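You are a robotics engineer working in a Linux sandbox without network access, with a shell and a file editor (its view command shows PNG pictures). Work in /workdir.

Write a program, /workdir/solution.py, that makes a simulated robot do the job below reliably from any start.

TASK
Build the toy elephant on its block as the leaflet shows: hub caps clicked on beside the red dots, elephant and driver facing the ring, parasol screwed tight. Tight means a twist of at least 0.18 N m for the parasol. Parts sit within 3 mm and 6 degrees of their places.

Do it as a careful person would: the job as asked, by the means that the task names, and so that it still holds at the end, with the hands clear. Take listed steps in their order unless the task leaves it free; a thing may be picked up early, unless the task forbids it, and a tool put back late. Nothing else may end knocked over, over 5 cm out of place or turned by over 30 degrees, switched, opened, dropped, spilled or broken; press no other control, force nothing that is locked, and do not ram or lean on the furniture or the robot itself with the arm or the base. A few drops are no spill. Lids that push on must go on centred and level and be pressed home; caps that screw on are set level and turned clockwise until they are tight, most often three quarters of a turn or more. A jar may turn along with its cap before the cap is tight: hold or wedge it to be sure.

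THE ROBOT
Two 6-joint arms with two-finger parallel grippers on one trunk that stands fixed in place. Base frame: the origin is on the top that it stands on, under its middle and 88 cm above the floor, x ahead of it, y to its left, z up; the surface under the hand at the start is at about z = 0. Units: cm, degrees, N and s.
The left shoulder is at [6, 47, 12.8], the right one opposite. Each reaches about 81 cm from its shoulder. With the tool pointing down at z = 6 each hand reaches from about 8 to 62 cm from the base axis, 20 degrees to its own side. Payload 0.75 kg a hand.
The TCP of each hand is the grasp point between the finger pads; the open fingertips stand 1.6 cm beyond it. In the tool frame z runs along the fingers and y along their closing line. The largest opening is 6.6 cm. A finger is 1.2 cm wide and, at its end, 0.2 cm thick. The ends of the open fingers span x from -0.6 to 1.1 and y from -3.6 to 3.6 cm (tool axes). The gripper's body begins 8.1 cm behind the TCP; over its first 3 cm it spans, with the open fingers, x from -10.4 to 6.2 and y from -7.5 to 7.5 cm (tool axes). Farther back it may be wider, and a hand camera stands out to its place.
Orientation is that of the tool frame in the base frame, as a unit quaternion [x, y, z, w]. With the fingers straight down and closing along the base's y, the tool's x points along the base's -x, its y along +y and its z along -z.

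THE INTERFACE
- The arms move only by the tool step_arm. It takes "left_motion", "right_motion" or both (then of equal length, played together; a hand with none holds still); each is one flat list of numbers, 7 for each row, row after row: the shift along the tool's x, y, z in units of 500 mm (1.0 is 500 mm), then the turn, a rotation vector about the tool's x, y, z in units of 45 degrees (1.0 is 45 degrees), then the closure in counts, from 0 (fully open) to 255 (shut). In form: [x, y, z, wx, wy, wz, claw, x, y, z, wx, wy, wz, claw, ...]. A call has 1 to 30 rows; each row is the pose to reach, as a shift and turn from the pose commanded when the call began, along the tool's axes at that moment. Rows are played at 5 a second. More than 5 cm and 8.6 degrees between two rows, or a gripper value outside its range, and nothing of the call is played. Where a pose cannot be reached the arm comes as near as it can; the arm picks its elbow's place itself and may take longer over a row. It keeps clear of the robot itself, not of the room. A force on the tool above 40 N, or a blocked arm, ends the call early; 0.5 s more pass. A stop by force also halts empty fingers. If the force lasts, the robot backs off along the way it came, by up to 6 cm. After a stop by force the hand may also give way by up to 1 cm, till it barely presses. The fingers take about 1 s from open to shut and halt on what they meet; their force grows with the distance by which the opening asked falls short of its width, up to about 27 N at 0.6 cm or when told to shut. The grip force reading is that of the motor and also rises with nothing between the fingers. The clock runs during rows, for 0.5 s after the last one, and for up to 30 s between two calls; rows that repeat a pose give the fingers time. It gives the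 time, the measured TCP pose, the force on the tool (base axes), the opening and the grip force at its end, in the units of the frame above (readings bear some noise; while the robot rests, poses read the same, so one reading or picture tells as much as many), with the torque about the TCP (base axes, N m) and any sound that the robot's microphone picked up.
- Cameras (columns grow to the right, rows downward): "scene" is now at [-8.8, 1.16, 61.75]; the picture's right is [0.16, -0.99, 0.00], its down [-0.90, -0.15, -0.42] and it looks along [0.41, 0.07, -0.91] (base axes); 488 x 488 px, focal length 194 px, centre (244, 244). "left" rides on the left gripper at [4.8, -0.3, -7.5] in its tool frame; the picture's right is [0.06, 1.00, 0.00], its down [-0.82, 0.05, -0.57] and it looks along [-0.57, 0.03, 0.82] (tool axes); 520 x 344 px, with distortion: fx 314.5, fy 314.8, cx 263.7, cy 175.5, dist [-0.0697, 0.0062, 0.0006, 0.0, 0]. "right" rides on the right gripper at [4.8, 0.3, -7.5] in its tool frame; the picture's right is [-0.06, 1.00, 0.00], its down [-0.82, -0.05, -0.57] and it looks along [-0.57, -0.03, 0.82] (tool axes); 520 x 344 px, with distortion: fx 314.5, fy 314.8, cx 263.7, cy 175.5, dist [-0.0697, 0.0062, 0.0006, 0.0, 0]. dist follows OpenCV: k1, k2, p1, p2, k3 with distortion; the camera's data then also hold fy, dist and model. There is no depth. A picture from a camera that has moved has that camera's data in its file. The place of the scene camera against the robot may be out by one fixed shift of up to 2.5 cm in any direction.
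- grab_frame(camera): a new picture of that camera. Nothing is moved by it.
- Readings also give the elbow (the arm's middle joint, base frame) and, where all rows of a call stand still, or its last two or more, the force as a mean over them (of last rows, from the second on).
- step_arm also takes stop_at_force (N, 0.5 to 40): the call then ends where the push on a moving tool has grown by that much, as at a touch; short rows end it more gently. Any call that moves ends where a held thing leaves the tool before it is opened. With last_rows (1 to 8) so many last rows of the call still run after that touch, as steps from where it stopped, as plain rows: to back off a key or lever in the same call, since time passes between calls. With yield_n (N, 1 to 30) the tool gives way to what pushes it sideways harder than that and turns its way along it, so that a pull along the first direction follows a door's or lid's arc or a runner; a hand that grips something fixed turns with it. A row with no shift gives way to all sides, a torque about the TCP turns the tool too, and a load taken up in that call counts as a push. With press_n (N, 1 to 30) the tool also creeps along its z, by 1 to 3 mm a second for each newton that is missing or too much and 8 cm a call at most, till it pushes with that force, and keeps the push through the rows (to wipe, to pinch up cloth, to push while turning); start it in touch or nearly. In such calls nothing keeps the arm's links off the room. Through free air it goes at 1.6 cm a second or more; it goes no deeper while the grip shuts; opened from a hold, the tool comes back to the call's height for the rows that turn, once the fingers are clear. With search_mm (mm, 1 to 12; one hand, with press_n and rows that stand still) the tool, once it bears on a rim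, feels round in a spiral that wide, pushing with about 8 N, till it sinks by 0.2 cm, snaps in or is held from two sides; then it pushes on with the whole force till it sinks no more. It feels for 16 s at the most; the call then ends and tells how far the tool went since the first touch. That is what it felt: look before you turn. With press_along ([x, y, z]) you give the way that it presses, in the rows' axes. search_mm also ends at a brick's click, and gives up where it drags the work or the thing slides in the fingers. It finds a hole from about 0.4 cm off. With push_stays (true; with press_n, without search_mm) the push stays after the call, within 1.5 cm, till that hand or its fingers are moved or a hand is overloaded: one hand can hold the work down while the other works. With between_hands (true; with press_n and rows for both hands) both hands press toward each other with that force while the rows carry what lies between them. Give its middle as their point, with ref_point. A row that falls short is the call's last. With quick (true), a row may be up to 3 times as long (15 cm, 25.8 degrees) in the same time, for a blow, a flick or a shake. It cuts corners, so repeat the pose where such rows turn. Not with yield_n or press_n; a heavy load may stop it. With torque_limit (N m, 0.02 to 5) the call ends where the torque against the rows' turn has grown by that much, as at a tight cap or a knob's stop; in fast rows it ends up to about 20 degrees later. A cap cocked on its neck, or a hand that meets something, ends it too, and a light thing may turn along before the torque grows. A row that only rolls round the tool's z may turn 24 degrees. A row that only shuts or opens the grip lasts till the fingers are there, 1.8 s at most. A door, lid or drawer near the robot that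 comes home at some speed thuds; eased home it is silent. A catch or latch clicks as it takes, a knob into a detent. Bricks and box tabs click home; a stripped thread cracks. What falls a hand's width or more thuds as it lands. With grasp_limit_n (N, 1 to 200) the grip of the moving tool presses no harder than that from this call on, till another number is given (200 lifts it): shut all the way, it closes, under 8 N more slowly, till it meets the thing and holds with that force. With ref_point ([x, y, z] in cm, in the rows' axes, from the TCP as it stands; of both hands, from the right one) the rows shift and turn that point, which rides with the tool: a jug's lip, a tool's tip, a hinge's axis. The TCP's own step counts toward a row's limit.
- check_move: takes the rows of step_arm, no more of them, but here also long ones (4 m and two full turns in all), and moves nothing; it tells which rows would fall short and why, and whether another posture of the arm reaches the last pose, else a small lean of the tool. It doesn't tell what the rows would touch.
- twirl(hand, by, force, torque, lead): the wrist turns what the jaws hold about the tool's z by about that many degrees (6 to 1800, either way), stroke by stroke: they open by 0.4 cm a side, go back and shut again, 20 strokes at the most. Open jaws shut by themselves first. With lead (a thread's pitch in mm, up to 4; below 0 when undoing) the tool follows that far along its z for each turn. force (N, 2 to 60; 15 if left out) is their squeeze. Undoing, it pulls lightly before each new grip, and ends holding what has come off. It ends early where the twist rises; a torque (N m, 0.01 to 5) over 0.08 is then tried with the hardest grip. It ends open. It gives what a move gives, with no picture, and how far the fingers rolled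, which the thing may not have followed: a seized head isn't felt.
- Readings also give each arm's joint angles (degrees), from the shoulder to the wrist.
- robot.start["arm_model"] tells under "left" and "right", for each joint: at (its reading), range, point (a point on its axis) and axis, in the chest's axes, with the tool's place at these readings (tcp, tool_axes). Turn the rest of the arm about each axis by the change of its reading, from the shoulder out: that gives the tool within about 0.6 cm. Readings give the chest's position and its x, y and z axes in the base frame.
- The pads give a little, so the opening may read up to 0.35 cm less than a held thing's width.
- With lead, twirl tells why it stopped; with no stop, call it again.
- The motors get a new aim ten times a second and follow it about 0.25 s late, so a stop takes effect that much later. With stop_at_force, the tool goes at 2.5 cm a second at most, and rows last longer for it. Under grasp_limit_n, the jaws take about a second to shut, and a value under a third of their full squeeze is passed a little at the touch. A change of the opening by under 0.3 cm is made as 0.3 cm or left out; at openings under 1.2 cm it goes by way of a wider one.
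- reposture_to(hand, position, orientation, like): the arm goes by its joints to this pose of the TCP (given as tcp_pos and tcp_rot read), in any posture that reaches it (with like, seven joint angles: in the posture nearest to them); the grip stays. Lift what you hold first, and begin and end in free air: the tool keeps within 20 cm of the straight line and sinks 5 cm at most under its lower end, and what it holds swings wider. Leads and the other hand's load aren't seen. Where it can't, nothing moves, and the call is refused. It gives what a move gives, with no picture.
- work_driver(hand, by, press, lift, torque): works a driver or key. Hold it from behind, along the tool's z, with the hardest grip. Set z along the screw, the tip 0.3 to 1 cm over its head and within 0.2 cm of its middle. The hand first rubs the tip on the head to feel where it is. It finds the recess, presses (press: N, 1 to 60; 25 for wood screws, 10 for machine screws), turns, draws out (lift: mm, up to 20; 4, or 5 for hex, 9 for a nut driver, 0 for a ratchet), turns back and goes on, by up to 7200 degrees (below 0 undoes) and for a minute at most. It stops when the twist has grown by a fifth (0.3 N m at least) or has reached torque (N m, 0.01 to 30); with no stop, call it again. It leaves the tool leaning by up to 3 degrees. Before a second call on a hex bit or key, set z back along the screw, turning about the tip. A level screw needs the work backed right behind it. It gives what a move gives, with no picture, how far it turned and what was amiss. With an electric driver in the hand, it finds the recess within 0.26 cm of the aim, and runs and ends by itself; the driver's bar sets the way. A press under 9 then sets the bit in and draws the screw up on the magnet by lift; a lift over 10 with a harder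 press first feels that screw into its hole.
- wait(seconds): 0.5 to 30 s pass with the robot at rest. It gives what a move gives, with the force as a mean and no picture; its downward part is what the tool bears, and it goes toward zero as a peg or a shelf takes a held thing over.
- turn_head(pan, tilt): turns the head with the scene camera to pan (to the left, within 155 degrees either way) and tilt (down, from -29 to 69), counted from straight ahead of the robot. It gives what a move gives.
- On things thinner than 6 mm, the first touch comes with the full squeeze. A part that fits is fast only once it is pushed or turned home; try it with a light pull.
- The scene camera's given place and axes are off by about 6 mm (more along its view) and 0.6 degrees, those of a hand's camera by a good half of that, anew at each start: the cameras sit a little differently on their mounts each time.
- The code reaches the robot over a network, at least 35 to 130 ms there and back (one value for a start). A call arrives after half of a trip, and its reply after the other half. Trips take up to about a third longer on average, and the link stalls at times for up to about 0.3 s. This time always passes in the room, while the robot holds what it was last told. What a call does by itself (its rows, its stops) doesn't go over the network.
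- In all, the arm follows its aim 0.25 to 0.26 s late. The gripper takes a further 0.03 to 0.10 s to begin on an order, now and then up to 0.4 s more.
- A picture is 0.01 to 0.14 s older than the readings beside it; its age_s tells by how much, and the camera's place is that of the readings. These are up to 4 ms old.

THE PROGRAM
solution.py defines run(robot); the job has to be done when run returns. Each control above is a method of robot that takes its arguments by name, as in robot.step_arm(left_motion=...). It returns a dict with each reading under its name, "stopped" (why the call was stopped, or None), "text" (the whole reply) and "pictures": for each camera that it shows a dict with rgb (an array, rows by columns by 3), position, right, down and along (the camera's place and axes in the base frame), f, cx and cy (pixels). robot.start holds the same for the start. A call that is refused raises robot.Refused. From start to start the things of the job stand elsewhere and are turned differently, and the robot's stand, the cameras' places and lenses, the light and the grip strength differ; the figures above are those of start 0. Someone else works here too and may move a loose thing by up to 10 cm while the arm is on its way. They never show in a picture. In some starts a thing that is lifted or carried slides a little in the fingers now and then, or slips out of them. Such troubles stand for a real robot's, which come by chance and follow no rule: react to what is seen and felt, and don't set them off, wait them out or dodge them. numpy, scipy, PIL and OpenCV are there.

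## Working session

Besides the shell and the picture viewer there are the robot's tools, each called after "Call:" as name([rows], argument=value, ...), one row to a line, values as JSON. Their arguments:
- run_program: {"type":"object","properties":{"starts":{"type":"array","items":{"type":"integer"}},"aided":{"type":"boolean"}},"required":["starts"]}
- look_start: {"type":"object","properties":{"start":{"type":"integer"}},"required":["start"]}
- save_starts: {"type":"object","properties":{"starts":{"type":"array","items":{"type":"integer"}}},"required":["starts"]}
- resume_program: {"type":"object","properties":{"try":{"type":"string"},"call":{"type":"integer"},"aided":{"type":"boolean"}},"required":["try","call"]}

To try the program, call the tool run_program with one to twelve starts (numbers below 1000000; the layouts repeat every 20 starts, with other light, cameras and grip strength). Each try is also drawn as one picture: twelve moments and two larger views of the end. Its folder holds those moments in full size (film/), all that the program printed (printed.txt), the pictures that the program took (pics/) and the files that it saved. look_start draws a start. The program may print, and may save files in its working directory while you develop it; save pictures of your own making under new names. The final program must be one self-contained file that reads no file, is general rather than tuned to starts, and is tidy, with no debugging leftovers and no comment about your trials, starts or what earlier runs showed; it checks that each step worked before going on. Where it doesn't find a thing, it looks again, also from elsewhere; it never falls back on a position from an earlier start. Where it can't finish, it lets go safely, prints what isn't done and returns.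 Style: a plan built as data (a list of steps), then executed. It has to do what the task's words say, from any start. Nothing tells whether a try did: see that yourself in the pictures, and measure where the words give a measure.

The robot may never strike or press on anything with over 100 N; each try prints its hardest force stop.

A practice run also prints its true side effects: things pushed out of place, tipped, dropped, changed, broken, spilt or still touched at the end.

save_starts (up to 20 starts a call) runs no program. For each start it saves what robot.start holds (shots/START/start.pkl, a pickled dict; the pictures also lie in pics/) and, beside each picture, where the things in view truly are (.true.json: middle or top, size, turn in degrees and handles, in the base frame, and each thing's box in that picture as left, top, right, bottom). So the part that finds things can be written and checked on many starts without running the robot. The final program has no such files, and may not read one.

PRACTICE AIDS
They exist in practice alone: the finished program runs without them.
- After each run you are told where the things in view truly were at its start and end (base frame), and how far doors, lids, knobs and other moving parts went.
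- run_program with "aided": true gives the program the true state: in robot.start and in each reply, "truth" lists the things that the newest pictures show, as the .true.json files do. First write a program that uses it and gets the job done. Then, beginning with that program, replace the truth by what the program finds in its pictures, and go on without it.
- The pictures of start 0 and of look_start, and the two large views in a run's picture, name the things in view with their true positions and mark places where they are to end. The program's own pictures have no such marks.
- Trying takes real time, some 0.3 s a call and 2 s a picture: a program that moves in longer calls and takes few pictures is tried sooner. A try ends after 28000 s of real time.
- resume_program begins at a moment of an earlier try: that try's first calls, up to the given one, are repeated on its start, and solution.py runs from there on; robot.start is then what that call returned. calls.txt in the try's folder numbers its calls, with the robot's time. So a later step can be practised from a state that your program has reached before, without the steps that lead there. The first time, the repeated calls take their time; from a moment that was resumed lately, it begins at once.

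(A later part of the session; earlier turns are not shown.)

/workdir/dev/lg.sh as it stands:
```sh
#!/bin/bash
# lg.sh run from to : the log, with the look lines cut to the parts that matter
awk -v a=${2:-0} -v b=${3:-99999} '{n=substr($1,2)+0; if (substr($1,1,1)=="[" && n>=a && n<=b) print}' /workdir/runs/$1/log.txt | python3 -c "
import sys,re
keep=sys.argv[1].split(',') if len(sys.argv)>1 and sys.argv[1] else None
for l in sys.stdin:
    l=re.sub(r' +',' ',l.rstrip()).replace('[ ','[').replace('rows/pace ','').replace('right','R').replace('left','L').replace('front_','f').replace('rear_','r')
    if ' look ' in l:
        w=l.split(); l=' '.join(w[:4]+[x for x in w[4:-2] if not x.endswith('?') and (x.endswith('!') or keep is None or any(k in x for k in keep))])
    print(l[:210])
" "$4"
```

View /tmp/a.png

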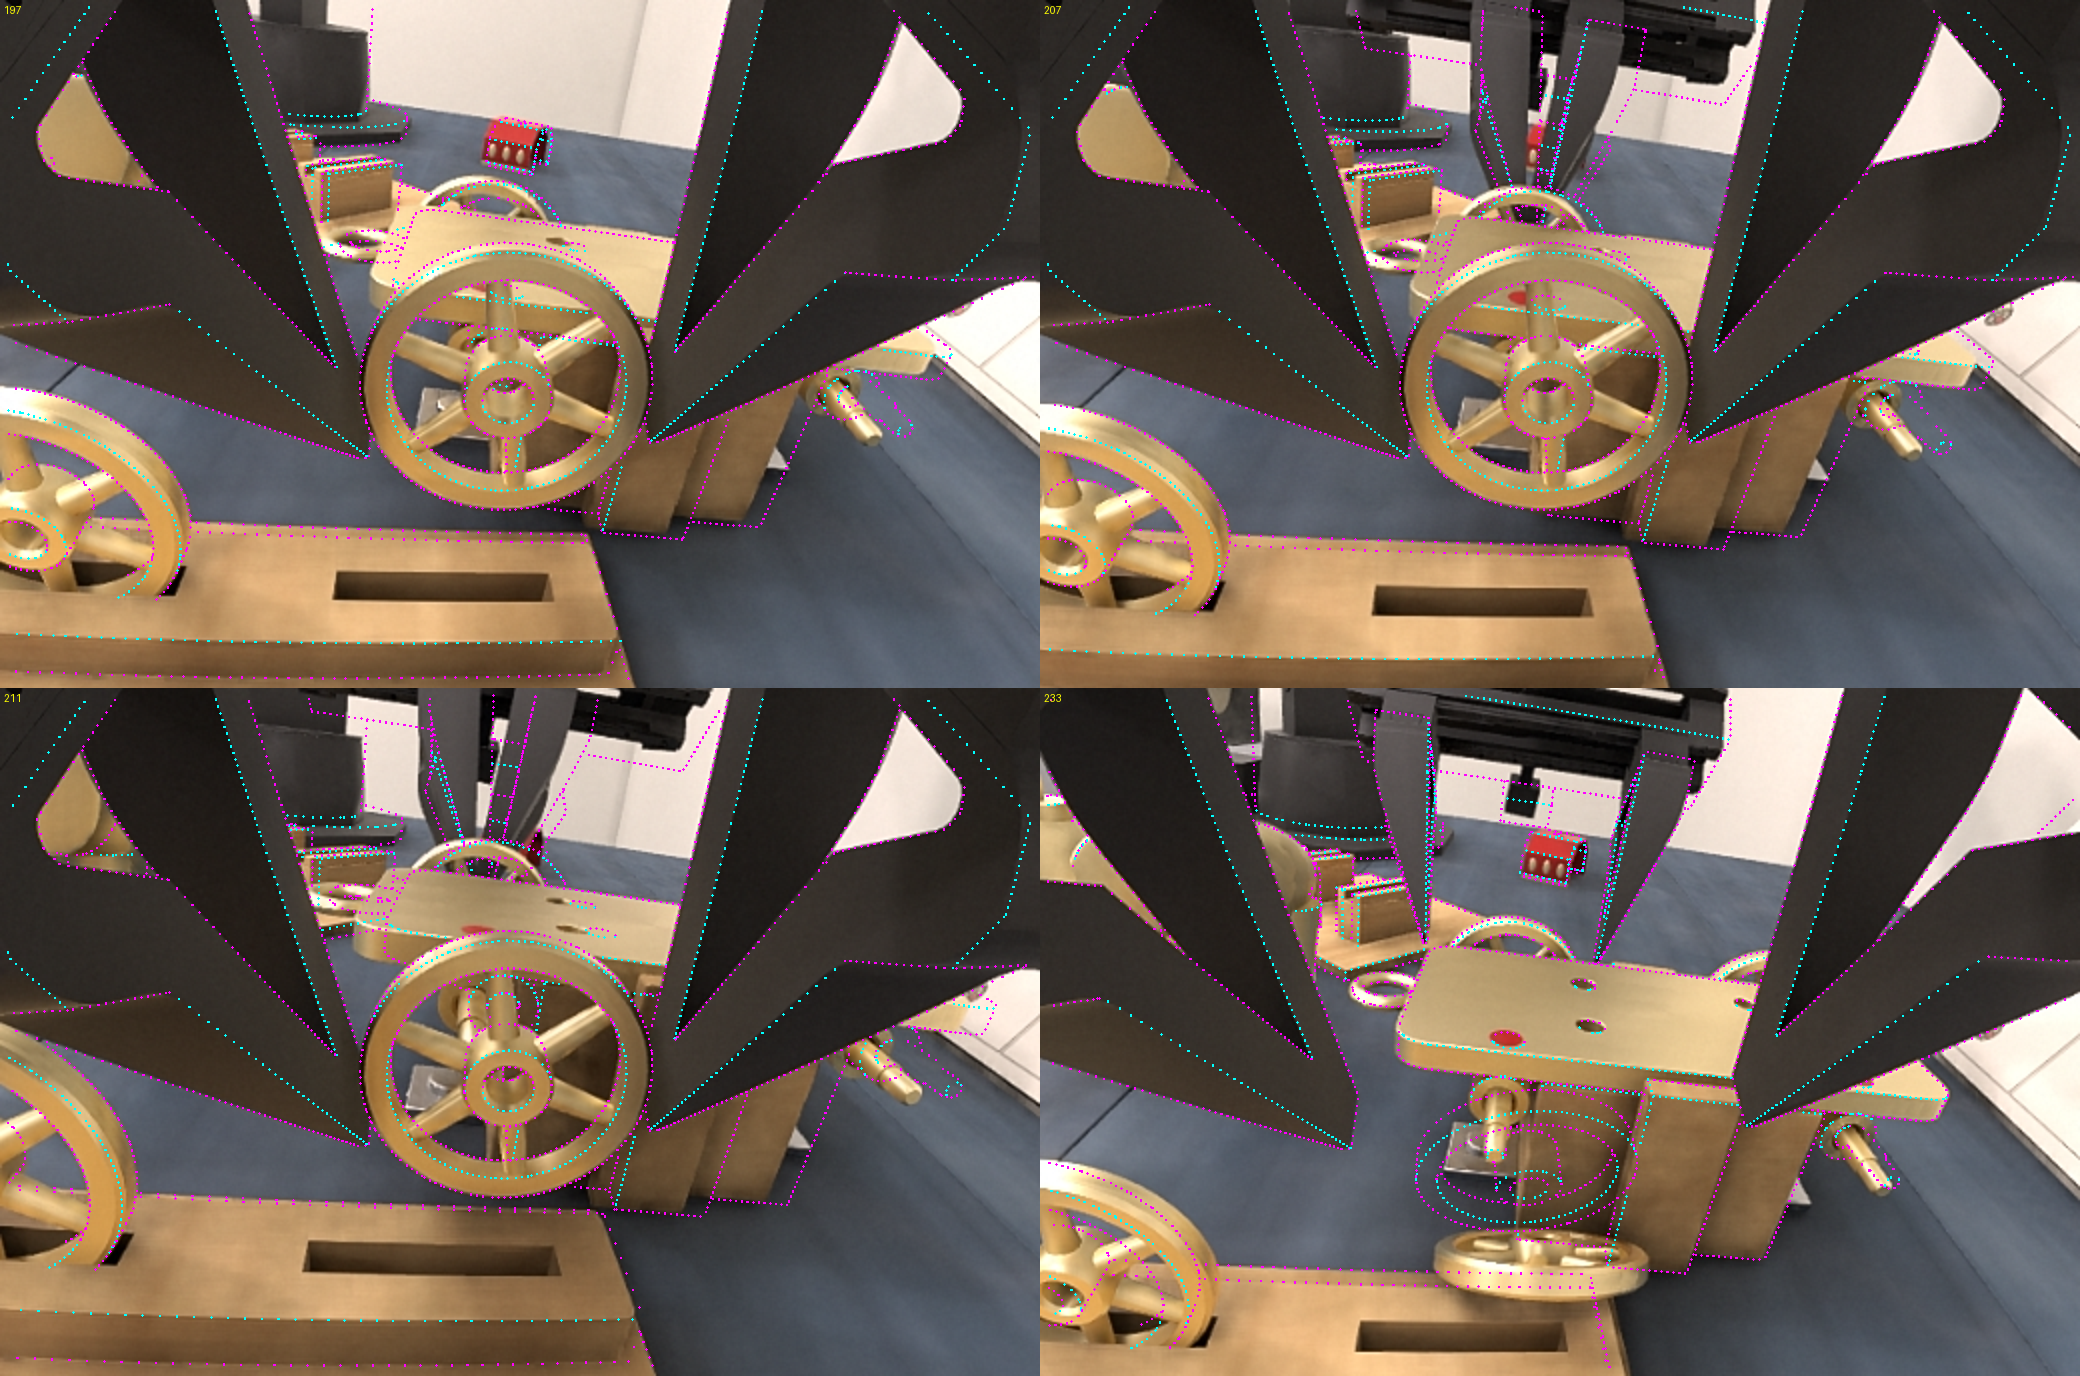

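```bash
cd /workdir; bash dev/lg.sh 054_start118 0 183 | grep -v "tip L\| move \| grip " | cut -c1-170 | awk '{print}' | sed -n '1,140p'
```

```text
[2 4] STATE 0
[4 5] search scene leaflet True [53.25 -2. 13.25] up [-0. -0. 1.] share 0.81
[4 5] search scene block True [26.95 2.6 2.71] up [-0. -0. 1.] share 0.76
[4 5] search scene rest True [13.48 23.17 1.57] up [-0. -0. 1.] share 0.70
[4 5] search scene rack True [19.16 -8.29 1.21] up [-0. -0. 1.] share 0.67
[4 5] search scene elephant True [35.33 19.73 4.93] up [0. -0. 1.] share 0.74
[4 5] search scene saddle True [25.66 41.09 1.72] up [0. 0. 1.] share 0.73
[4 5] search scene holder True [35.7 -22.71 1. ] up [0. -0. 1.] share 0.80
[4 5] search scene parasol True [22.63 -33.81 2.4 ] up [1. 0. -0.01] share 0.75
[4 5] search scene seat True [48.1 31.35 0.98] up [-0. -0. 1.] share 0.70
[4 5] search scene driver True [38.8 -10.83 1.97] up [-0. -0. 1.] share 0.58
[7 19] look R rack:0.51/89 parasol:0.71/159 holder:0.29/66! rwheel:0.14/28! rcap:0.47/25
[7 19] CONFIRM parasol True
[9 24] look R driver:0.14/97! fwheel:0.28/109! block:0.47/58 fcap:0.50/25 rack:0.27/220! holder:0.81/177
[9 24] CONFIRM holder True
[11 28] look R cart:0.08/139! block:0.38/41! driver:0.64/134
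[11 28] CONFIRM driver True
[13 33] look R rack:0.61/707 cart:0.08/183! block:0.26/51! rest:0.31/78! fwheel:0.62/126 rwheel:0.65/107 fcap:0.60/50 rcap:0.66/41
[13 33] CONFIRM rack True
[17 46] look L rack:0.62/266 block:0.56/131 fwheel:0.50/127 rwheel:0.50/135 driver:0.65/77 fcap:0.68/52 rcap:0.70/50 cart:0.73/357
[17 46] CONFIRM block True
[19 52] look L elephant:0.62/412 cart:0.65/135 block:0.72/158 seat:0.41/98 saddle:0.51/111
[19 52] CONFIRM elephant True
[22 60] look L rest:0.66/415 raxle:0.60/188 faxle:0.61/165
[22 60] CONFIRM rest True
[24 67] look L seat:0.72/196
[24 67] CONFIRM seat True
[24 67] STEP front axle
[24 67] PICK front axle L cost 5.2 lean -100 z [-0.24 -0.04 -0.97]
[26 74] look L rest:0.78/463 faxle:0.59/354 raxle:0.52/178
[28 76] look L rest:0.79/490 faxle:0.57/401 raxle:0.55/183
[31 80] look L rest:0.77/450 faxle:0.57/474 raxle:0.57/133
[34 85] look L rest:0.73/347 faxle:0.58/460 raxle:0.56/304
[36 90] look L cart:0.68/247 faxle:0.64/467 rack:0.70/175 block:0.70/122 fwheel:0.53/56 rwheel:0.55/117
[40 97] look L cart:0.71/255 faxle:0.64/463 block:0.73/155 rack:0.67/144 rwheel:0.49/57
[43 102] look L cart:0.70/270 faxle:0.65/462 rack:0.69/144 block:0.71/149 rwheel:0.46/66
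[45 104] look L cart:0.69/291 faxle:0.62/459 rack:0.68/145 block:0.69/121 rwheel:0.54/87 holder:0.36/28!
[47 108] look L cart:0.69/290 faxle:0.60/419 rack:0.69/152 block:0.61/84 fwheel:0.61/73 holder:0.74/51 rwheel:0.53/99 fcap:0.49/28
[49 112] look L cart:0.66/370 rack:0.69/157 faxle:0.54/400 block:0.68/195 fwheel:0.57/104 rwheel:0.46/115 holder:0.78/57 driver:0.68/36 fcap:0.61/45 rcap:0.67/62
[53 118] look L cart:0.70/360 rack:0.72/213 faxle:0.54/283 block:0.71/209 fwheel:0.60/132 holder:0.80/81 rwheel:0.44/153 fcap:0.59/61 rcap:0.71/61
[53 118] DONE front axle [0.03 0.07 2.09]
[53 118] STATE 1
[56 125] headfit rest 0.29/127
[56 125] headfit rack 0.46/135
[56 125] headfit elephant 0.47/95
[56 125] headfit saddle 0.72/55
[56 125] headfit holder 0.36/36
[56 125] headfit parasol 0.19/35
[56 125] headfit seat 0.69/29
[56 125] headfit driver 0.21/18
[59 134] look R rack:0.47/61 parasol:0.74/157 holder:0.80/152 rwheel:0.16/99!
[59 134] CONFIRM parasol True
[64 150] look L rest:0.69/441 raxle:0.58/200 rack:0.68/68 cart:0.74/29 rwheel:0.56/108 block:0.77/32 elephant:0.76/32
[64 150] CONFIRM rest True
[64 150] STEP rear axle
[64 150] PICK elephant L cost 1.1 lean 20 z [-0.08 -0.34 -0.94]
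[67 161] look L elephant:0.62/337 seat:0.69/128
[69 164] look L elephant:0.60/336 seat:0.68/127
[72 168] look L elephant:0.55/377 seat:0.55/66
[75 173] look L elephant:0.58/374 seat:0.75/46
[75 173] PUT elephant [13.17 8.03 0.5 ] [0. 0. 1.]
[77 179] look L elephant:0.59/370 rest:0.69/222 raxle:0.71/34
[83 190] look L elephant:0.62/363 rest:0.61/362 cart:0.71/141 raxle:0.68/56
[83 190] PICK rear axle L cost 1.0 lean -110 z [-0.46 -0.08 -0.88]
[86 200] look L rest:0.71/501 raxle:0.60/354 elephant:0.70/290 rack:0.68/66 block:0.78/27 rwheel:0.61/58
[88 203] look L rest:0.70/528 raxle:0.58/397 elephant:0.73/213 rack:0.65/69 block:0.79/34 rwheel:0.63/27
[91 207] look L rest:0.73/486 raxle:0.60/463 elephant:0.71/175 rack:0.73/39
[96 216] look L rest:0.64/347 raxle:0.62/481 elephant:0.71/254 faxle:0.72/37
[97 219] REPLY step_arm stopped in row 11 (L hand): the held thing L the tool; the commanded pose is now the measured one {'stopped in row 11 (L hand)': 'the held thing L
[99 221] TROUBLE the L hand was stopped on its way
[99 221] STATE 2
[101 226] headfit rest 0.23/117
[101 226] headfit rack 0.45/132
[101 226] headfit elephant 0.40/114
[101 226] headfit saddle 0.72/55
[101 226] headfit holder 0.35/36
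[101 226] headfit parasol 0.22/35
[101 226] headfit seat 0.65/29
[101 226] headfit driver 0.20/18
[104 235] look R rack:0.46/61 parasol:0.73/159 holder:0.82/147 rwheel:0.27/102!
[104 235] CONFIRM parasol True
[110 253] look L rest:0.70/440 elephant:0.70/115 raxle:0.31/205! rack:0.69/69 rwheel:0.58/117 block:0.77/37 rcap:0.60/27
[110 253] CONFIRM rest True
[112 255] look L rest:0.68/496 elephant:0.66/205 raxle:0.25/202! rack:0.64/55 cart:0.74/51 block:0.80/41 rwheel:0.49/81 rcap:0.62/30
[112 255] search L rear axle True [26.67 24.82 4.63] up [-0.02 -0.04 1. ] share 0.75
[113 255] look L rest:0.65/536 raxle:0.76/243 elephant:0.67/205 rack:0.64/56 cart:0.75/47 block:0.80/41 rwheel:0.47/82 rcap:0.64/30
[113 255] CONFIRM rear axle True
[113 255] STEP rear axle
[113 255] PICK rear axle R cost 6.7 lean -70 z [-0.01 0.93 -0.38]
[118 289] look R raxle:0.74/337 saddle:0.37/161! rest:0.46/69
[120 292] look R raxle:0.72/372 saddle:0.32/137! rest:0.36/113!
[123 297] look R raxle:0.71/427 saddle:0.30/141!
[126 302] look R raxle:0.44/273 saddle:0.26/124!
[126 302] PUT rear axle [36.51 -12.97 2.4 ] [0.97 0. -0.25]
[129 314] look R holder:0.27/258! raxle:0.37/269! rack:0.77/41 fcap:0.13/43!
[136 328] look R raxle:0.72/144 fcap:0.32/26! holder:0.16/240! rack:0.59/105
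[136 328] PICK rear axle L cost 1.2 lean -100 z [0.45 -0.28 -0.85]
[140 346] look L raxle:0.59/341 holder:0.43/68 rack:0.67/264 driver:0.15/156! parasol:0.67/71 fcap:0.69/97
[142 348] look L raxle:0.60/406 holder:0.46/50 driver:0.16/181! rack:0.67/199 parasol:0.65/77 fcap:0.75/29
[145 353] look L raxle:0.63/478 holder:0.46/56 driver:0.14/257!
[150 362] look L raxle:0.63/465 holder:0.62/31 driver:0.12/170! parasol:0.64/95
[152 368] look L raxle:0.63/468 cart:0.75/192 block:0.72/116 fwheel:0.71/43 driver:0.23/85! fcap:0.66/45 holder:0.80/25
[154 370] look L cart:0.74/230 raxle:0.64/468 block:0.72/165 fwheel:0.68/36 driver:0.13/48! fcap:0.68/37
[157 375] look L cart:0.73/239 raxle:0.65/468 block:0.74/159 fwheel:0.64/33 driver:0.13/49! fcap:0.71/36
[159 378] look L cart:0.70/249 raxle:0.64/461 block:0.73/122 fwheel:0.60/29 driver:0.14/60! fcap:0.69/41
[161 382] look L cart:0.69/259 raxle:0.59/417 block:0.55/84 rack:0.77/27 rwheel:0.58/65 driver:0.26/96! fcap:0.70/61
[163 386] look L cart:0.71/224 raxle:0.55/399 block:0.68/184 rack:0.75/83 faxle:0.60/237 driver:0.25/81! rwheel:0.34/49! holder:0.78/43 fcap:0.72/60
[167 392] look L cart:0.75/253 raxle:0.60/286 rack:0.61/119 block:0.66/188 faxle:0.58/245 holder:0.80/86 fwheel:0.62/40 driver:0.23/102! fcap:0.70/60
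[167 392] DONE rear axle [0.07 0.02 2.17]
[167 392] STATE 3
[171 400] headfit rest 0.23/136
[171 400] headfit rack 0.43/136
[171 400] headfit elephant 0.41/123
[171 400] headfit saddle 0.70/54
[171 400] headfit holder 0.32/36
[171 400] headfit parasol 0.16/36
[171 400] headfit seat 0.66/28
[171 400] headfit driver 0.46/18
[174 409] look R rack:0.51/57 parasol:0.73/158 holder:0.81/138 rwheel:0.28/99!
[174 409] CONFIRM parasol True
[176 413] look R cart:0.36/124! block:0.39/98 rack:0.46/107 driver:0.34/138! fwheel:0.20/33!
[176 413] search R driver True [41.28 -13.8 1.01] up [-0.12 -0.99 -0.01] share 0.69
[177 413] look R cart:0.35/130! block:0.43/97 rack:0.47/105 driver:0.65/136 fwheel:0.19/31!
[177 413] CONFIRM driver True
[181 434] look L rest:0.67/484 elephant:0.71/116 rack:0.66/67 cart:0.75/29 rwheel:0.57/111 block:0.80/33
[181 434] CONFIRM rest True
[183 437] look L rest:0.65/220 saddle:0.72/245
[183 437] CONFIRM saddle True
[183 437] STEP front wheel
[183 437] PICK front wheel R cost 1.2 lean 60 z [-0.04 0.51 -0.86]
```

```bash
cd /workdir; bash dev/lg.sh 054_start129 108 262 raxle,rest | grep -v "tip L\| move \| grip \|headfit" | cut -c1-150 | awk 'NR<22 || /search|TROUBLE|HUNT|CONFIRM|PICK|PUT/'
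```

```text
[109 224] look L rest:0.77/534 raxle:0.58/458
[112 231] REPLY step_arm stopped in row 11 (L hand): the held thing L the tool; the commanded pose is now the measured one {'stopped in row 11 (L hand
[114 233] TROUBLE the rear axle has L the fingers
[114 233] STATE 3
[120 250] look L rest:0.69/481 raxle:0.40/189
[120 250] search L rear axle False
[120 250] CONFIRM rear axle True
[120 250] STEP rear axle
[120 250] PICK rear axle L cost 2.8 lean -100 z [-0.18 -0.34 -0.92]
[122 256] look L rest:0.77/433 raxle:0.21/362!
[122 256] TROUBLE the rear axle is not where it was
[122 256] STATE 4
[126 268] look L rest:0.67/431 raxle:0.24/176!
[126 268] CONFIRM rest True
[128 270] look L rest:0.66/436 raxle:0.37/173!
[128 270] search L rear axle False
[128 270] CONFIRM rear axle False
[128 270] HUNT rear axle
[130 277] search scene rear axle False
[132 284] look L rest:0.71/488
[132 284] search L rear axle False
[134 287] search L rear axle False
[136 291] search L rear axle False
[138 295] search L rear axle True [40.35 4.92 1.33] up [0.97 0.01 -0.25] share 0.40
[140 299] search L rear axle True [45.1 -5.72 1.35] up [0.98 -0.01 -0.18] share 0.39
[141 299] CONFIRM rear axle False
[143 307] search L rear axle False
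[145 313] search L rear axle False
[147 317] search L rear axle False
[151 329] search R rear axle True [11.06 21.39 1.36] up [0.97 0. -0.26] share 0.56
[156 346] search L rear axle False
[156 346] CONFIRM rear axle False
[160 360] search R rear axle False
[162 367] search R rear axle True [43.78 -21.83 1.39] up [0.96 0.01 -0.28] share 0.47
[164 371] search R rear axle True [43.99 -23.1 1.32] up [0.97 0.01 -0.24] share 0.42
[165 371] CONFIRM rear axle False
[167 377] search R rear axle True [40.88 -23.37 1.34] up [0.98 0.01 -0.21] share 0.41
[169 382] search R rear axle True [48.1 -16.8 1.39] up [0.93 -0. -0.36] share 0.47
[170 382] CONFIRM rear axle False
[172 387] search R rear axle False
[172 387] TROUBLE the rear axle is nowhere to be seen
[174 391] HUNT rear axle
[175 391] search scene rear axle False
[177 397] search R rear axle True [43.23 -22.49 1.34] up [0.96 -0.01 -0.26] share 0.42
[179 401] search R rear axle True [43.66 -21.44 1.39] up [0.93 -0.02 -0.38] share 0.41
[180 401] CONFIRM rear axle False
[182 405] search R rear axle True [43.51 -21.94 1.33] up [0.97 0. -0.26] share 0.51
[184 409] search R rear axle True [46.22 -19.29 1.39] up [0.92 -0.01 -0.4 ] share 0.42
[185 409] CONFIRM rear axle False
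[188 420] search R rear axle False
[190 425] search R rear axle False
[193 434] search L rear axle False
[196 443] search R rear axle False
[199 452] search L rear axle True [30.1 -3.6 1.35] up [0.96 0.01 -0.28] share 0.43
[202 461] search R rear axle True [8.85 22.21 4.68] up [-0.02 0.01 1. ] share 0.56
[203 461] CONFIRM rear axle False
[205 468] search R rear axle False
[209 483] search L rear axle False
[213 496] search L rear axle False
[215 502] search L rear axle False
[217 507] search L rear axle False
[217 507] TROUBLE the rear axle is nowhere to be seen
[219 513] HUNT rear axle
[220 513] search scene rear axle False
[223 522] search L rear axle False
[225 525] search L rear axle False
[227 528] search L rear axle False
[229 532] search L rear axle False
[231 538] search L rear axle True [40.18 -23.02 1.35] up [0.97 -0. -0.26] share 0.53
[234 549] search R rear axle True [46.49 -21.06 1.47] up [0.95 0.03 -0.32] share 0.45
[235 549] CONFIRM rear axle False
[238 559] search L rear axle True [28.22 -1.86 1.36] up [0.97 0. -0.23] share 0.40
[241 570] search R rear axle False
[241 570] CONFIRM rear axle False
[244 580] search L rear axle False
[248 592] search R rear axle True [11.62 14.27 1.36] up [0.97 0.01 -0.23] share 0.68
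[252 607] CONFIRM rear axle True
[252 607] PICK rear axle L cost 1.8 lean -110 z [-0.14 -0.14 -0.98]
```

```bash
cd /workdir; bash dev/lg.sh 054_start119 244 302 rcap,raxle,cart | grep -v "headfit" | cut -c1-140
```

```text
[244 476] grip R 6.60 -> 6.55 0.0
[245 482] move R 1.0 err [-0.09 -0.2 0.11] at [27.1 -47.06 30.65] F [1.9 -0.4 0. ] op 6.55
[246 482] STEP rear cap
[246 482] PICK rear cap R cost 6.5 lean 80 z [-0.21 0.12 -0.97]
[247 497] move R 1.0 err [0.02 0.17 0.09] at [10.05 -18.66 8.33] F [-0.1 3.9 -0.7] op 6.55
[248 497] look R rcap:0.63/94
[249 499] move R 0.3 err [0.03 0.11 0.06] at [9.68 -18.49 6.58] F [0.7 1.9 -0.3] op 6.55
[250 499] look R rcap:0.62/106
[251 501] grip R 2.80 -> 2.77 0.1
[252 504] move R 0.2 err [-0.02 -0.01 0.05] at [9.14 -18.34 4.43] F [-2. 0.4 -1.3] op 2.77
[253 504] look R rcap:0.60/128
[254 506] grip R 0.00 -> 1.48 24.9
[255 509] move R 0.25 err [-0.09 -0.03 -0.06] at [9.06 -18.34 8.38] F [-1.5 -1. -2.8] op 1.48
[256 509] look R rcap:0.55/106
[257 513] move R 0.75 err [-0.1 0.02 -0.14] at [32.81 -8.48 6.72] F [-9.7 -7.7 -3.7] op 1.48
[258 513] look R cart:0.63/171 raxle:0.75/79 rcap:0.63/102
[258 513] tip L 1.83 aside [-0.07 0.01 1.44] rot [-0.82 0.06 0.24]
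[259 520] move L 1.0 err [-0.01 -0.06 0.07] at [31.67 7.7 5.31] F [2.8 -1.8 -1.3] op 6.59
[260 520] look L cart:0.60/117 raxle:0.65/304
[260 520] tip L 1.90 aside [-0.04 0.01 1.49] rot [-0.77 0.05 0.11]
[261 523] move L 0.3 err [-0.09 0.01 -0.1 ] at [31.66 5.1 5.12] F [-1.1 0.3 -1.4] op 6.59
[262 523] look L cart:0.63/147 raxle:0.67/373
[262 523] tip L 1.87 aside [-0.04 0.01 1.49] rot [-0.79 0.04 0.08]
[263 525] grip L 0.00 -> 0.0 18.0
[264 527] move L 0.3 err [-0.03 0.06 0.04] at [31.73 4.72 5.26] F [0.3 0.9 -0.3] op 0.00
[265 529] move L 0.12 err [-0.06 0.08 -0.28] at [31.73 3.76 4.95] F [-10.2 12.9 2.5] op 0.00
[266 532] move L 0.15 err [0.01 -0.08 0.1 ] at [31.77 4.08 5.32] F [1.6 -3.5 -2. ] op 0.00
[267 533] move L 0.12 err [-0.23 -0.02 -0.08] at [31.55 3.75 5.14] F [-7.6 12.7 3.6] op 0.00
[268 533] look R cart:0.61/167 raxle:0.69/77 rcap:0.62/105
[268 533] tip L 1.66 aside [0.13 0.01 1.49] rot [-0.44 -0.07 1.44]
[269 536] move R 0.3 err [-0.15 0.06 -0.2 ] at [32.65 -8.54 5.2 ] F [1.3 1.1 -1.7] op 1.48
[270 538] move R 0.3 err [-0.02 0.04 -0.05] at [32.77 -8.55 5.35] F [-6.2 -5.2 -2.5] op 1.48
[271 538] look R cart:0.66/182 raxle:0.67/95 rcap:0.56/105
[271 538] tip L 1.69 aside [-0.04 -0. -0.08] rot [-0.15 -0.16 0.19]
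[272 541] move R 0.15 err [-0.01 -0.04 -0.1 ] at [32.8 -8.16 5.31] F [3.6 3.8 -0.2] op 1.48
[273 543] move R 0.15 err [0.06 0.05 -0. ] at [32.88 -8.07 5.4 ] F [2.5 3.1 -0.8] op 1.48
[274 545] move R 0.15 err [-0.07 -0.01 -0.02] at [32.75 -8.13 5.39] F [1.6 2.8 -0.4] op 1.48
[275 545] look R cart:0.64/191 raxle:0.66/86 rcap:0.57/106
[275 545] tip L 1.24 aside [-0.04 -0. -0.04] rot [-0.04 -0.03 0.25]
[276 548] move R 0.12 err [-0. -0.14 -0.01] at [32.8 -7.37 5.37] F [-13.4 -13.6 0.8] op 1.48
[277 548] look R cart:0.66/207 raxle:0.69/73 rcap:0.57/107
[277 548] tip L 0.45 aside [0.02 -0. -0.03] rot [-0.41 -0.31 0.12]
[278 550] move R 0.12 err [0.02 -0.28 -0.02] at [32.83 -7.09 5.37] F [-15. -18.6 2.9] op 1.48
[279 550] look R cart:0.67/215 raxle:0.69/70 rcap:0.56/104
[279 550] tip L 0.19 aside [0.02 -0. -0.05] rot [-0.69 0.1 0.29]
[280 552] move L 0.12 err [0.04 0.19 -0.19] at [31.92 3.71 5.05] F [-8.2 21.1 3.1] op 0.00
[281 554] move R 0.12 err [0.04 -0.09 -0.02] at [32.86 -7.06 5.37] F [15.1 7.3 -1.3] op 1.48
[282 554] look R cart:0.65/217 raxle:0.69/75 rcap:0.59/104
[282 554] tip L 0.18 aside [0.03 -0. -0.06] rot [-0.47 -0.09 0.38]
[283 556] move L 0.12 err [0.14 0.19 -0.08] at [32.04 3.71 5.17] F [-3.6 18.5 -7.5] op 0.00
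[284 557] move R 0.12 err [0.02 -0.1 -0.04] at [32.88 -7.04 5.36] F [0.4 -11. 4.6] op 1.48
[285 557] look R cart:0.67/217 raxle:0.68/72 rcap:0.57/105
[285 557] tip L 0.16 aside [0.04 -0. -0.07] rot [-0.41 -0.19 0.29]
[286 559] move L 0.12 err [0.23 0.19 0. ] at [32.13 3.7 5.25] F [0.1 22.8 4.5] op 0.00
[287 561] move R 0.12 err [0.01 0.09 -0.06] at [32.86 -6.84 5.35] F [13.8 -0.7 -2.4] op 1.48
[288 561] look R cart:0.67/220 raxle:0.71/76 rcap:0.62/107
[288 561] tip L 0.13 aside [0. -0. -0.1] rot [-0.19 -0.32 0.3 ]
[289 563] move L 0.12 err [0.2 0.19 -0.03] at [32.1 3.68 5.22] F [-3.4 27. 2.2] op 0.00
[290 565] move R 0.12 err [-0.02 0.08 -0.03] at [32.87 -6.59 5.42] F [-17.6 -32.3 0.9] op 1.48
[291 565] look R cart:0.68/225 raxle:0.66/78 rcap:0.64/114
[291 565] tip L 0.09 aside [-0.06 -0. -0.12] rot [-0.54 -0.47 -0.21]
[292 567] move L 0.12 err [0.16 0.19 -0.04] at [32.06 3.68 5.21] F [4. 22.8 -1.7] op 0.00
[293 568] REPLY step_arm stopped in row 5 (R hand): the force on the tool passed its limit at 40 N (the readings are from after the stop); t
[295 570] move R 0.12 err [0.03 -0.22 -0.12] at [32.96 -6.6 5.4 ] F [4.3 3.1 0.4] op 1.48
[296 570] look R cart:0.68/217 raxle:0.67/75 rcap:0.64/115
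[296 570] tip L 0.20 aside [-0.01 -0. -0.13] rot [-0.39 -1. -0.12]
[297 572] move L 0.12 err [-0. 0.2 -0.23] at [31.86 3.76 5. ] F [11.6 -7.8 -5.4] op 0.00
[298 575] move R 0.15 err [-0.07 -0.05 -0.09] at [32.92 -7.73 5.33] F [-4.9 -4.4 -2.5] op 1.48
[299 575] look R cart:0.67/198 raxle:0.65/91 rcap:0.65/113
[299 575] tip L 1.32 aside [0. -0. -0.15] rot [-0.31 -1.42 0.39]
[300 577] move R 0.2 err [-0. 0.04 -0.13] at [32.96 -8.26 5.23] F [0.1 1.5 -1.6] op 1.48
[300 577] TROUBLE the rear cap does not click on
[300 577] STATE 6
[301 580] move L 0.25 err [0.01 0.05 -0.08] at [31.64 6.85 7.57] F [1.1 -0.7 -1.5] op 0.00
[302 586] move L 1.0 err [-0.05 -0.04 0.01] at [28.24 47.77 29.96] F [2.8 -0.9 1.2] op 0.00
[302 586] PUT rear cap [11.34 -0.38 0.8 ] [1. 0. 0.]
```

```bash
cd /workdir; cat dev/caps.py; python3 dev/caps.py 054 | cut -c1-250; python3 dev/caps.py 053 | cut -c1-250;  bash dev/lg.sh 054_start119 302 548 rcap,raxle,cart | grep "STEP\|TROUBLE\|PICK\|PUT\|SLIDE\|INSPECT\|DONE\|REPLY\|HUNT\|CONFIRM\|search" | cut -c1-140
```

```text
import sys,re,glob
for pat in sys.argv[1:]:
  for run in sorted(glob.glob(f'/workdir/runs/{pat}*')):
    L=open(run+'/log.txt').read()
    for seg in re.split(r'(?=STEP )',L):
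        if not re.match(r'STEP \w+ cap',seg): continue
        out=[];on=False
        for l in seg.split('\n'):
            m=re.search(r'tip left (\S+)',l)
            if m:
                on|=float(m[1])<0.5
                if on: out.append('(%d)'%(100*float(m[1])))
            m=re.search(r'move (\w)\w+ rows/pace 0.12 .* F \[\s*(\S+)\s+(\S+)',l)
            if m and on: out.append('%s%d'%(m[1].upper(),abs(float(m[3]))))
            if 'snap' in l: out.append('SNAP'); on=True
            if 'passed its limit' in l: out.append('STOP')
            if 'TROUBLE' in l: out.append('FAIL')
        print(run[14:].replace('_start',':'),seg[5:6],' '.join(out))
054:116 f (23) R19 (22) L6 R8 (20) L4 R25 (19) L10 R24 (16) L20 SNAP R29 (5) (23) (11)
054:116 r (40) R17 (37) L10 R12 (38) L23 R1 (37) L13 SNAP R4 (27) (39) (30) (11)
054:119 f (49) R17 (18) L0 R19 (14) L18 R23 (13) L26 R25 (5) SNAP L24 (8) (16)
054:119 r (45) R18 (19) L21 R7 (18) L18 R11 (16) L22 R0 (13) L27 R32 (9) L22 STOP R3 (20) L7 (132) FAIL
054:119 r (31) R15 (27) L21 R9 (26) L17 R1 (26) L6 R13 (12) L27 R2 (0) L35 R10 (-1) L13 (89) FAIL
054:119 r FAIL
054:119 r FAIL
054:119 r FAIL
054:119 r (46) R17 (27) L21 R21 (21) L7 R24 (19) L10 SNAP R30 (3) (2) (12)
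054:120 f (34) R23 (33) L2 R1 (33) L1 R8 (32) L19 SNAP R4 (23) (28) (24)
054:120 r (42) R23 (31) L21 R11 (34) L18 R7 (30) L20 SNAP R6 (20) (23) (18)
054:121 f (32) R19 (20) L17 R2 (19) L10 SNAP R27 (6) (6) (10)
054:121 r (37) R20 (21) L9 R1 (19) L4 R17 (20) L16 SNAP R30 (5) (2) (8)
054:122 f (23) L18 R5 (22) L16 R1 (22) L9 SNAP R2 (14) (7) (10)
054:122 r (42) L12 R6 (43) L21 R2 (44) L23 R7 (43) L24 SNAP R5 (20) (14) (25) (14)
054:129 f (24) R22 (18) L7 R0 (15) L7 SNAP R26 (4) (15) (10)
054:129 r (28) R19 (24) L5 R3 (24) L16 R5 (22) L25 SNAP R14 (12) (19) (13)
053:108 f (49) R23 (19) L4 R16 (16) L8 R23 (16) L21 STOP R9 (20) L15 STOP R4 (23) L18 STOP R0 (22) L6 (132) FAIL
053:108 f (37) L1 R5 (38) L3 R18 (37) L13 SNAP R25 (26) (30) (27) (8)
053:108 r (30) L2 R7 (31) L14 R28 (22) L26 R29 (22) SNAP L27 (9) (16) (9)
053:110 f (28) L1 R5 (27) L25 R1 (27) L12 SNAP R26 (18) (16) (16)
053:110 r (37) R20 (33) L18 R1 (33) L20 R7 (33) L14 SNAP R1 (22) (17) (18)
053:111 f (37) R16 (28) L0 R4 (33) L11 R4 (30) L8 SNAP R12 (19) (20) (18)
053:111 r (44) R20 (22) L0 R6 (21) L8 R6 (19) L30 SNAP R4 (10) (10) (6)
053:112 f (37) R16 (22) L2 R16 (21) L4 R19 (22) SNAP L14 (28) (16)
053:112 r FAIL
053:112 r (39) R14 (21) L20 R14 (20) L10 R22 (19) L27 SNAP R6 (9) (17) (8)
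053:113 f (38) R19 (17) L12 R1 (19) L18 SNAP R12 (10) (20) (15)
053:113 r (20) L21 R7 (21) L14 R23 (20) L18 SNAP R22 (9) (13) (8) (8)
053:114 f (18) R13 (19) L23 R4 (19) L17 R22 (18) L15 R21 (15) L32 SNAP R6 (21) (25) (17)
053:114 r STOP STOP STOP STOP STOP STOP STOP STOP FAIL
053:114 r (36) R18 (30) L24 R8 (31) L3 R16 (32) SNAP L24 (27) (21)
053:115 f (30) R20 (30) L0 R3 (32) L8 R10 (33) L14 SNAP R14 (33) (28) (24)
053:115 r (33) L2 R3 (32) L9 R20 (28) L14 SNAP R27 (20) (18) (16)
[302 586] PUT rear cap [11.34 -0.38 0.8 ] [1. 0. 0.]
[315 620] STEP rear cap
[315 620] PICK rear cap R cost 2.4 lean 60 z [-0.47 -0.23 -0.86]
[369 715] TROUBLE the rear cap does not click on
[371 723] PUT rear cap [11.62 0.66 0.8 ] [1. 0. 0.]
[383 751] STEP rear cap
[383 751] PICK rear cap R cost 1.6 lean 50 z [-0.3 0.56 -0.77]
[397 780] REPLY step_arm stopped in row 9 (R hand): the held thing L the tool; the commanded pose is now the measured one {'heard': 'thud', 
[399 782] TROUBLE the R hand was stopped on its way
[401 788] HUNT rear cap
[402 788] search scene rear cap True [19.43 -6.16 0.8 ] up [1. 0. 0.] share 0.00
[405 797] search R rear cap True [19.51 -6.43 0.79] up [1. -0. 0.] share 0.69
[406 797] CONFIRM rear cap True
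[406 797] STEP rear cap
[406 797] TROUBLE no hand reaches the rear cap or its place
[411 814] search R rear cap True [19.48 -6.4 0.8 ] up [1. -0. -0.] share 0.69
[412 814] CONFIRM rear cap False
[412 814] HUNT rear cap
[415 823] search scene rear cap True [19.41 -6.17 0.8 ] up [1. 0. 0.] share 0.00
[418 832] search R rear cap True [19.46 -6.4 0.79] up [1. -0. 0.01] share 0.71
[419 832] CONFIRM rear cap False
[421 836] search R rear cap True [19.48 -6.44 0.8 ] up [1. 0. -0.01] share 0.70
[423 839] search R rear cap True [19.51 -6.42 0.8 ] up [1. -0. 0.01] share 0.76
[424 839] CONFIRM rear cap False
[426 842] search R rear cap True [19.5 -6.43 0.8 ] up [1. -0. -0.] share 0.69
[428 846] search R rear cap True [19.49 -6.43 0.8 ] up [1. 0. 0.] share 0.84
[429 846] CONFIRM rear cap False
[432 855] search R rear cap False
[436 866] search L rear cap True [51.42 59.9 0.8 ] up [1. -0. 0.] share 0.29
[438 871] search L rear cap False
[438 871] CONFIRM rear cap False
[441 881] search R rear cap True [19.45 -6.43 0.79] up [1. -0. -0.] share 0.68
[443 887] search R rear cap True [19.47 -6.4 0.79] up [1. -0. 0.01] share 0.71
[444 887] CONFIRM rear cap False
[448 901] search L rear cap False
[450 906] search L rear cap True [19.38 -6.47 0.8 ] up [1. 0. 0.] share 0.54
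[454 919] CONFIRM rear cap True
[454 919] STEP rear cap
[454 919] PICK rear cap R cost 3.9 lean 80 z [0.11 0.22 -0.97]
[457 928] TROUBLE the rear cap is not where it was
[463 945] search R rear cap True [19.47 -6.4 0.8 ] up [1. -0. 0.01] share 0.72
[464 945] CONFIRM rear cap False
[464 945] HUNT rear cap
[467 954] search scene rear cap True [19.41 -6.17 0.8 ] up [1. 0. 0.] share 0.00
[470 963] search R rear cap True [19.46 -6.4 0.79] up [1. -0. 0.01] share 0.70
[471 963] CONFIRM rear cap False
[473 967] search R rear cap True [19.47 -6.44 0.8 ] up [1. 0. -0.] share 0.72
[475 970] search R rear cap True [19.49 -6.44 0.79] up [1. 0. -0.] share 0.85
[476 970] CONFIRM rear cap False
[478 973] search R rear cap True [19.5 -6.42 0.8 ] up [1. 0. 0.] share 0.67
[480 976] search R rear cap True [19.49 -6.44 0.8 ] up [1. 0. 0.] share 0.86
[481 976] CONFIRM rear cap False
[484 985] search R rear cap False
[487 994] search L rear cap True [50.93 59.91 0.8 ] up [1. -0. 0.] share 0.24
[489 999] search L rear cap False
[489 999] CONFIRM rear cap False
[492 1010] search R rear cap True [19.47 -6.42 0.79] up [1. 0. -0.] share 0.68
[494 1015] search R rear cap True [19.47 -6.41 0.79] up [1. -0. 0.01] share 0.70
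[495 1015] CONFIRM rear cap False
[499 1029] search L rear cap True [20.38 -0.3 0.8 ] up [1. -0. 0.01] share 0.56
[502 1040] search R rear cap True [19.49 -6.41 0.81] up [1. -0. -0.01] share 0.71
[503 1040] CONFIRM rear cap True
[503 1040] STEP rear cap
[503 1040] PICK rear cap R cost 3.3 lean 70 z [0.04 0.38 -0.92]
[545 1108] REPLY step_arm None {'heard': 'snap'}
```

```bash
cd /workdir; bash dev/lg.sh 054_start119 346 369 rcap,raxle | grep -v "headfit" | cut -c1-140; python3 dev/show.py 054_start119 279,291,354,363 rear_cap,rear_axle,rear_wheel 3 170,60,350,240
```

```text
[346 682] look R raxle:0.72/66 rcap:0.67/106
[346 682] tip L 1.26 aside [-0.08 0. -0.03] rot [-0.42 0.06 0.28]
[347 685] move R 0.12 err [0.06 0.03 -0.03] at [32.83 -7.74 5.35] F [-5.6 -6. 2.7] op 1.48
[348 685] look R raxle:0.77/58 rcap:0.64/107
[348 685] tip L 0.31 aside [0.07 -0. -0.05] rot [-0.47 -0.36 -0.05]
[349 687] move R 0.12 err [0.11 -0.37 -0.06] at [32.88 -7.7 5.32] F [-12.3 -15.2 3.6] op 1.48
[350 687] look R raxle:0.76/58 rcap:0.65/107
[350 687] tip L 0.27 aside [0.07 -0. -0.08] rot [-0.75 -0.35 -0.05]
[351 690] move L 0.12 err [-0.06 0.08 -0.15] at [31.88 3.3 5.49] F [-10. 21.8 2. ] op 0.00
[352 691] move R 0.12 err [0.07 -0.11 -0.06] at [32.88 -7.72 5.32] F [-4.5 -9.9 3.7] op 1.48
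[353 691] look R raxle:0.76/58 rcap:0.63/110
[353 691] tip L 0.26 aside [0.07 -0. -0.08] rot [-0.29 -0.01 0.48]
[354 693] move L 0.12 err [0.17 0.12 -0.05] at [32.14 3.31 5.6 ] F [-0.9 17.6 -5.9] op 0.00
[355 695] move R 0.12 err [0.06 -0.09 -0.04] at [32.85 -7.73 5.34] F [14.5 -1.6 -5.1] op 1.48
[356 695] look R raxle:0.77/61 rcap:0.66/111
[356 695] tip L 0.26 aside [0.07 -0. -0.08] rot [-0.34 -0.45 0.3 ]
[357 697] move L 0.12 err [0.35 0.09 0.06] at [32.3 3.27 5.72] F [11.9 6.7 -0.7] op 0.00
[358 699] move R 0.12 err [0.09 0.06 0.01] at [32.88 -7.57 5.39] F [1.9 -13.1 3.7] op 1.48
[359 699] look R raxle:0.76/58 rcap:0.65/107
[359 699] tip L 0.12 aside [-0.04 -0. -0.14] rot [-1.54 0.1 2.88]
[360 701] move L 0.12 err [0.35 0.08 0.07] at [32.29 3.26 5.73] F [-1.3 27.3 2.5] op 0.00
[361 703] move R 0.12 err [-0.11 0.28 -0.1 ] at [32.73 -7.24 5.38] F [14.6 -2.1 -5.6] op 1.48
[362 703] look R raxle:0.76/57 rcap:0.64/122
[362 703] tip L -0.00 aside [-0.11 0. -0.19] rot [-0.44 0.23 1.65]
[363 706] move L 0.12 err [0.36 0.07 0.03] at [32.33 3.21 5.7 ] F [-6.4 35.7 1.7] op 0.00
[364 708] move R 0.12 err [-0.08 -0.03 -0.14] at [32.74 -7.21 5.41] F [12.1 -10.5 -3.7] op 1.48
[365 708] look R raxle:0.76/57 rcap:0.62/119
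[365 708] tip L -0.01 aside [-0.09 0. -0.17] rot [-0.61 0.14 1.94]
[366 710] move L 0.12 err [0.31 0.41 -0.25] at [32.37 3.53 5.43] F [-5.3 13.3 1.5] op 0.00
[367 712] move R 0.15 err [0.08 0.02 -0.03] at [32.94 -8.05 5.49] F [3.1 2.6 -2.2] op 1.48
[368 712] look R raxle:0.59/56 rcap:0.68/119
[368 712] tip L 0.89 aside [0.09 -0. -0.11] rot [-0.46 -0.11 0.81]
[369 715] move R 0.2 err [-0.03 0.03 -0.09] at [32.89 -9.01 5.38] F [0.9 2. -2. ] op 1.48
[369 715] TROUBLE the rear cap does not click on
[369 715] STATE 7Traceback (most recent call last):
  File "/workdir/dev/show.py", line 8, in <module>
    sc,L,R,eyes,cam,p,d=load(f'/workdir/runs/{run}/looks/{c}.pkl','after')
                        ~~~~^^^^^^^^^^^^^^^^^^^^^^^^^^^^^^^^^^^^^^^^^^^^^^
  File "<string>", line 12, in load
FileNotFoundError: [Errno 2] No such file or directory: '/workdir/runs/054_start119/looks/354.pkl'
```

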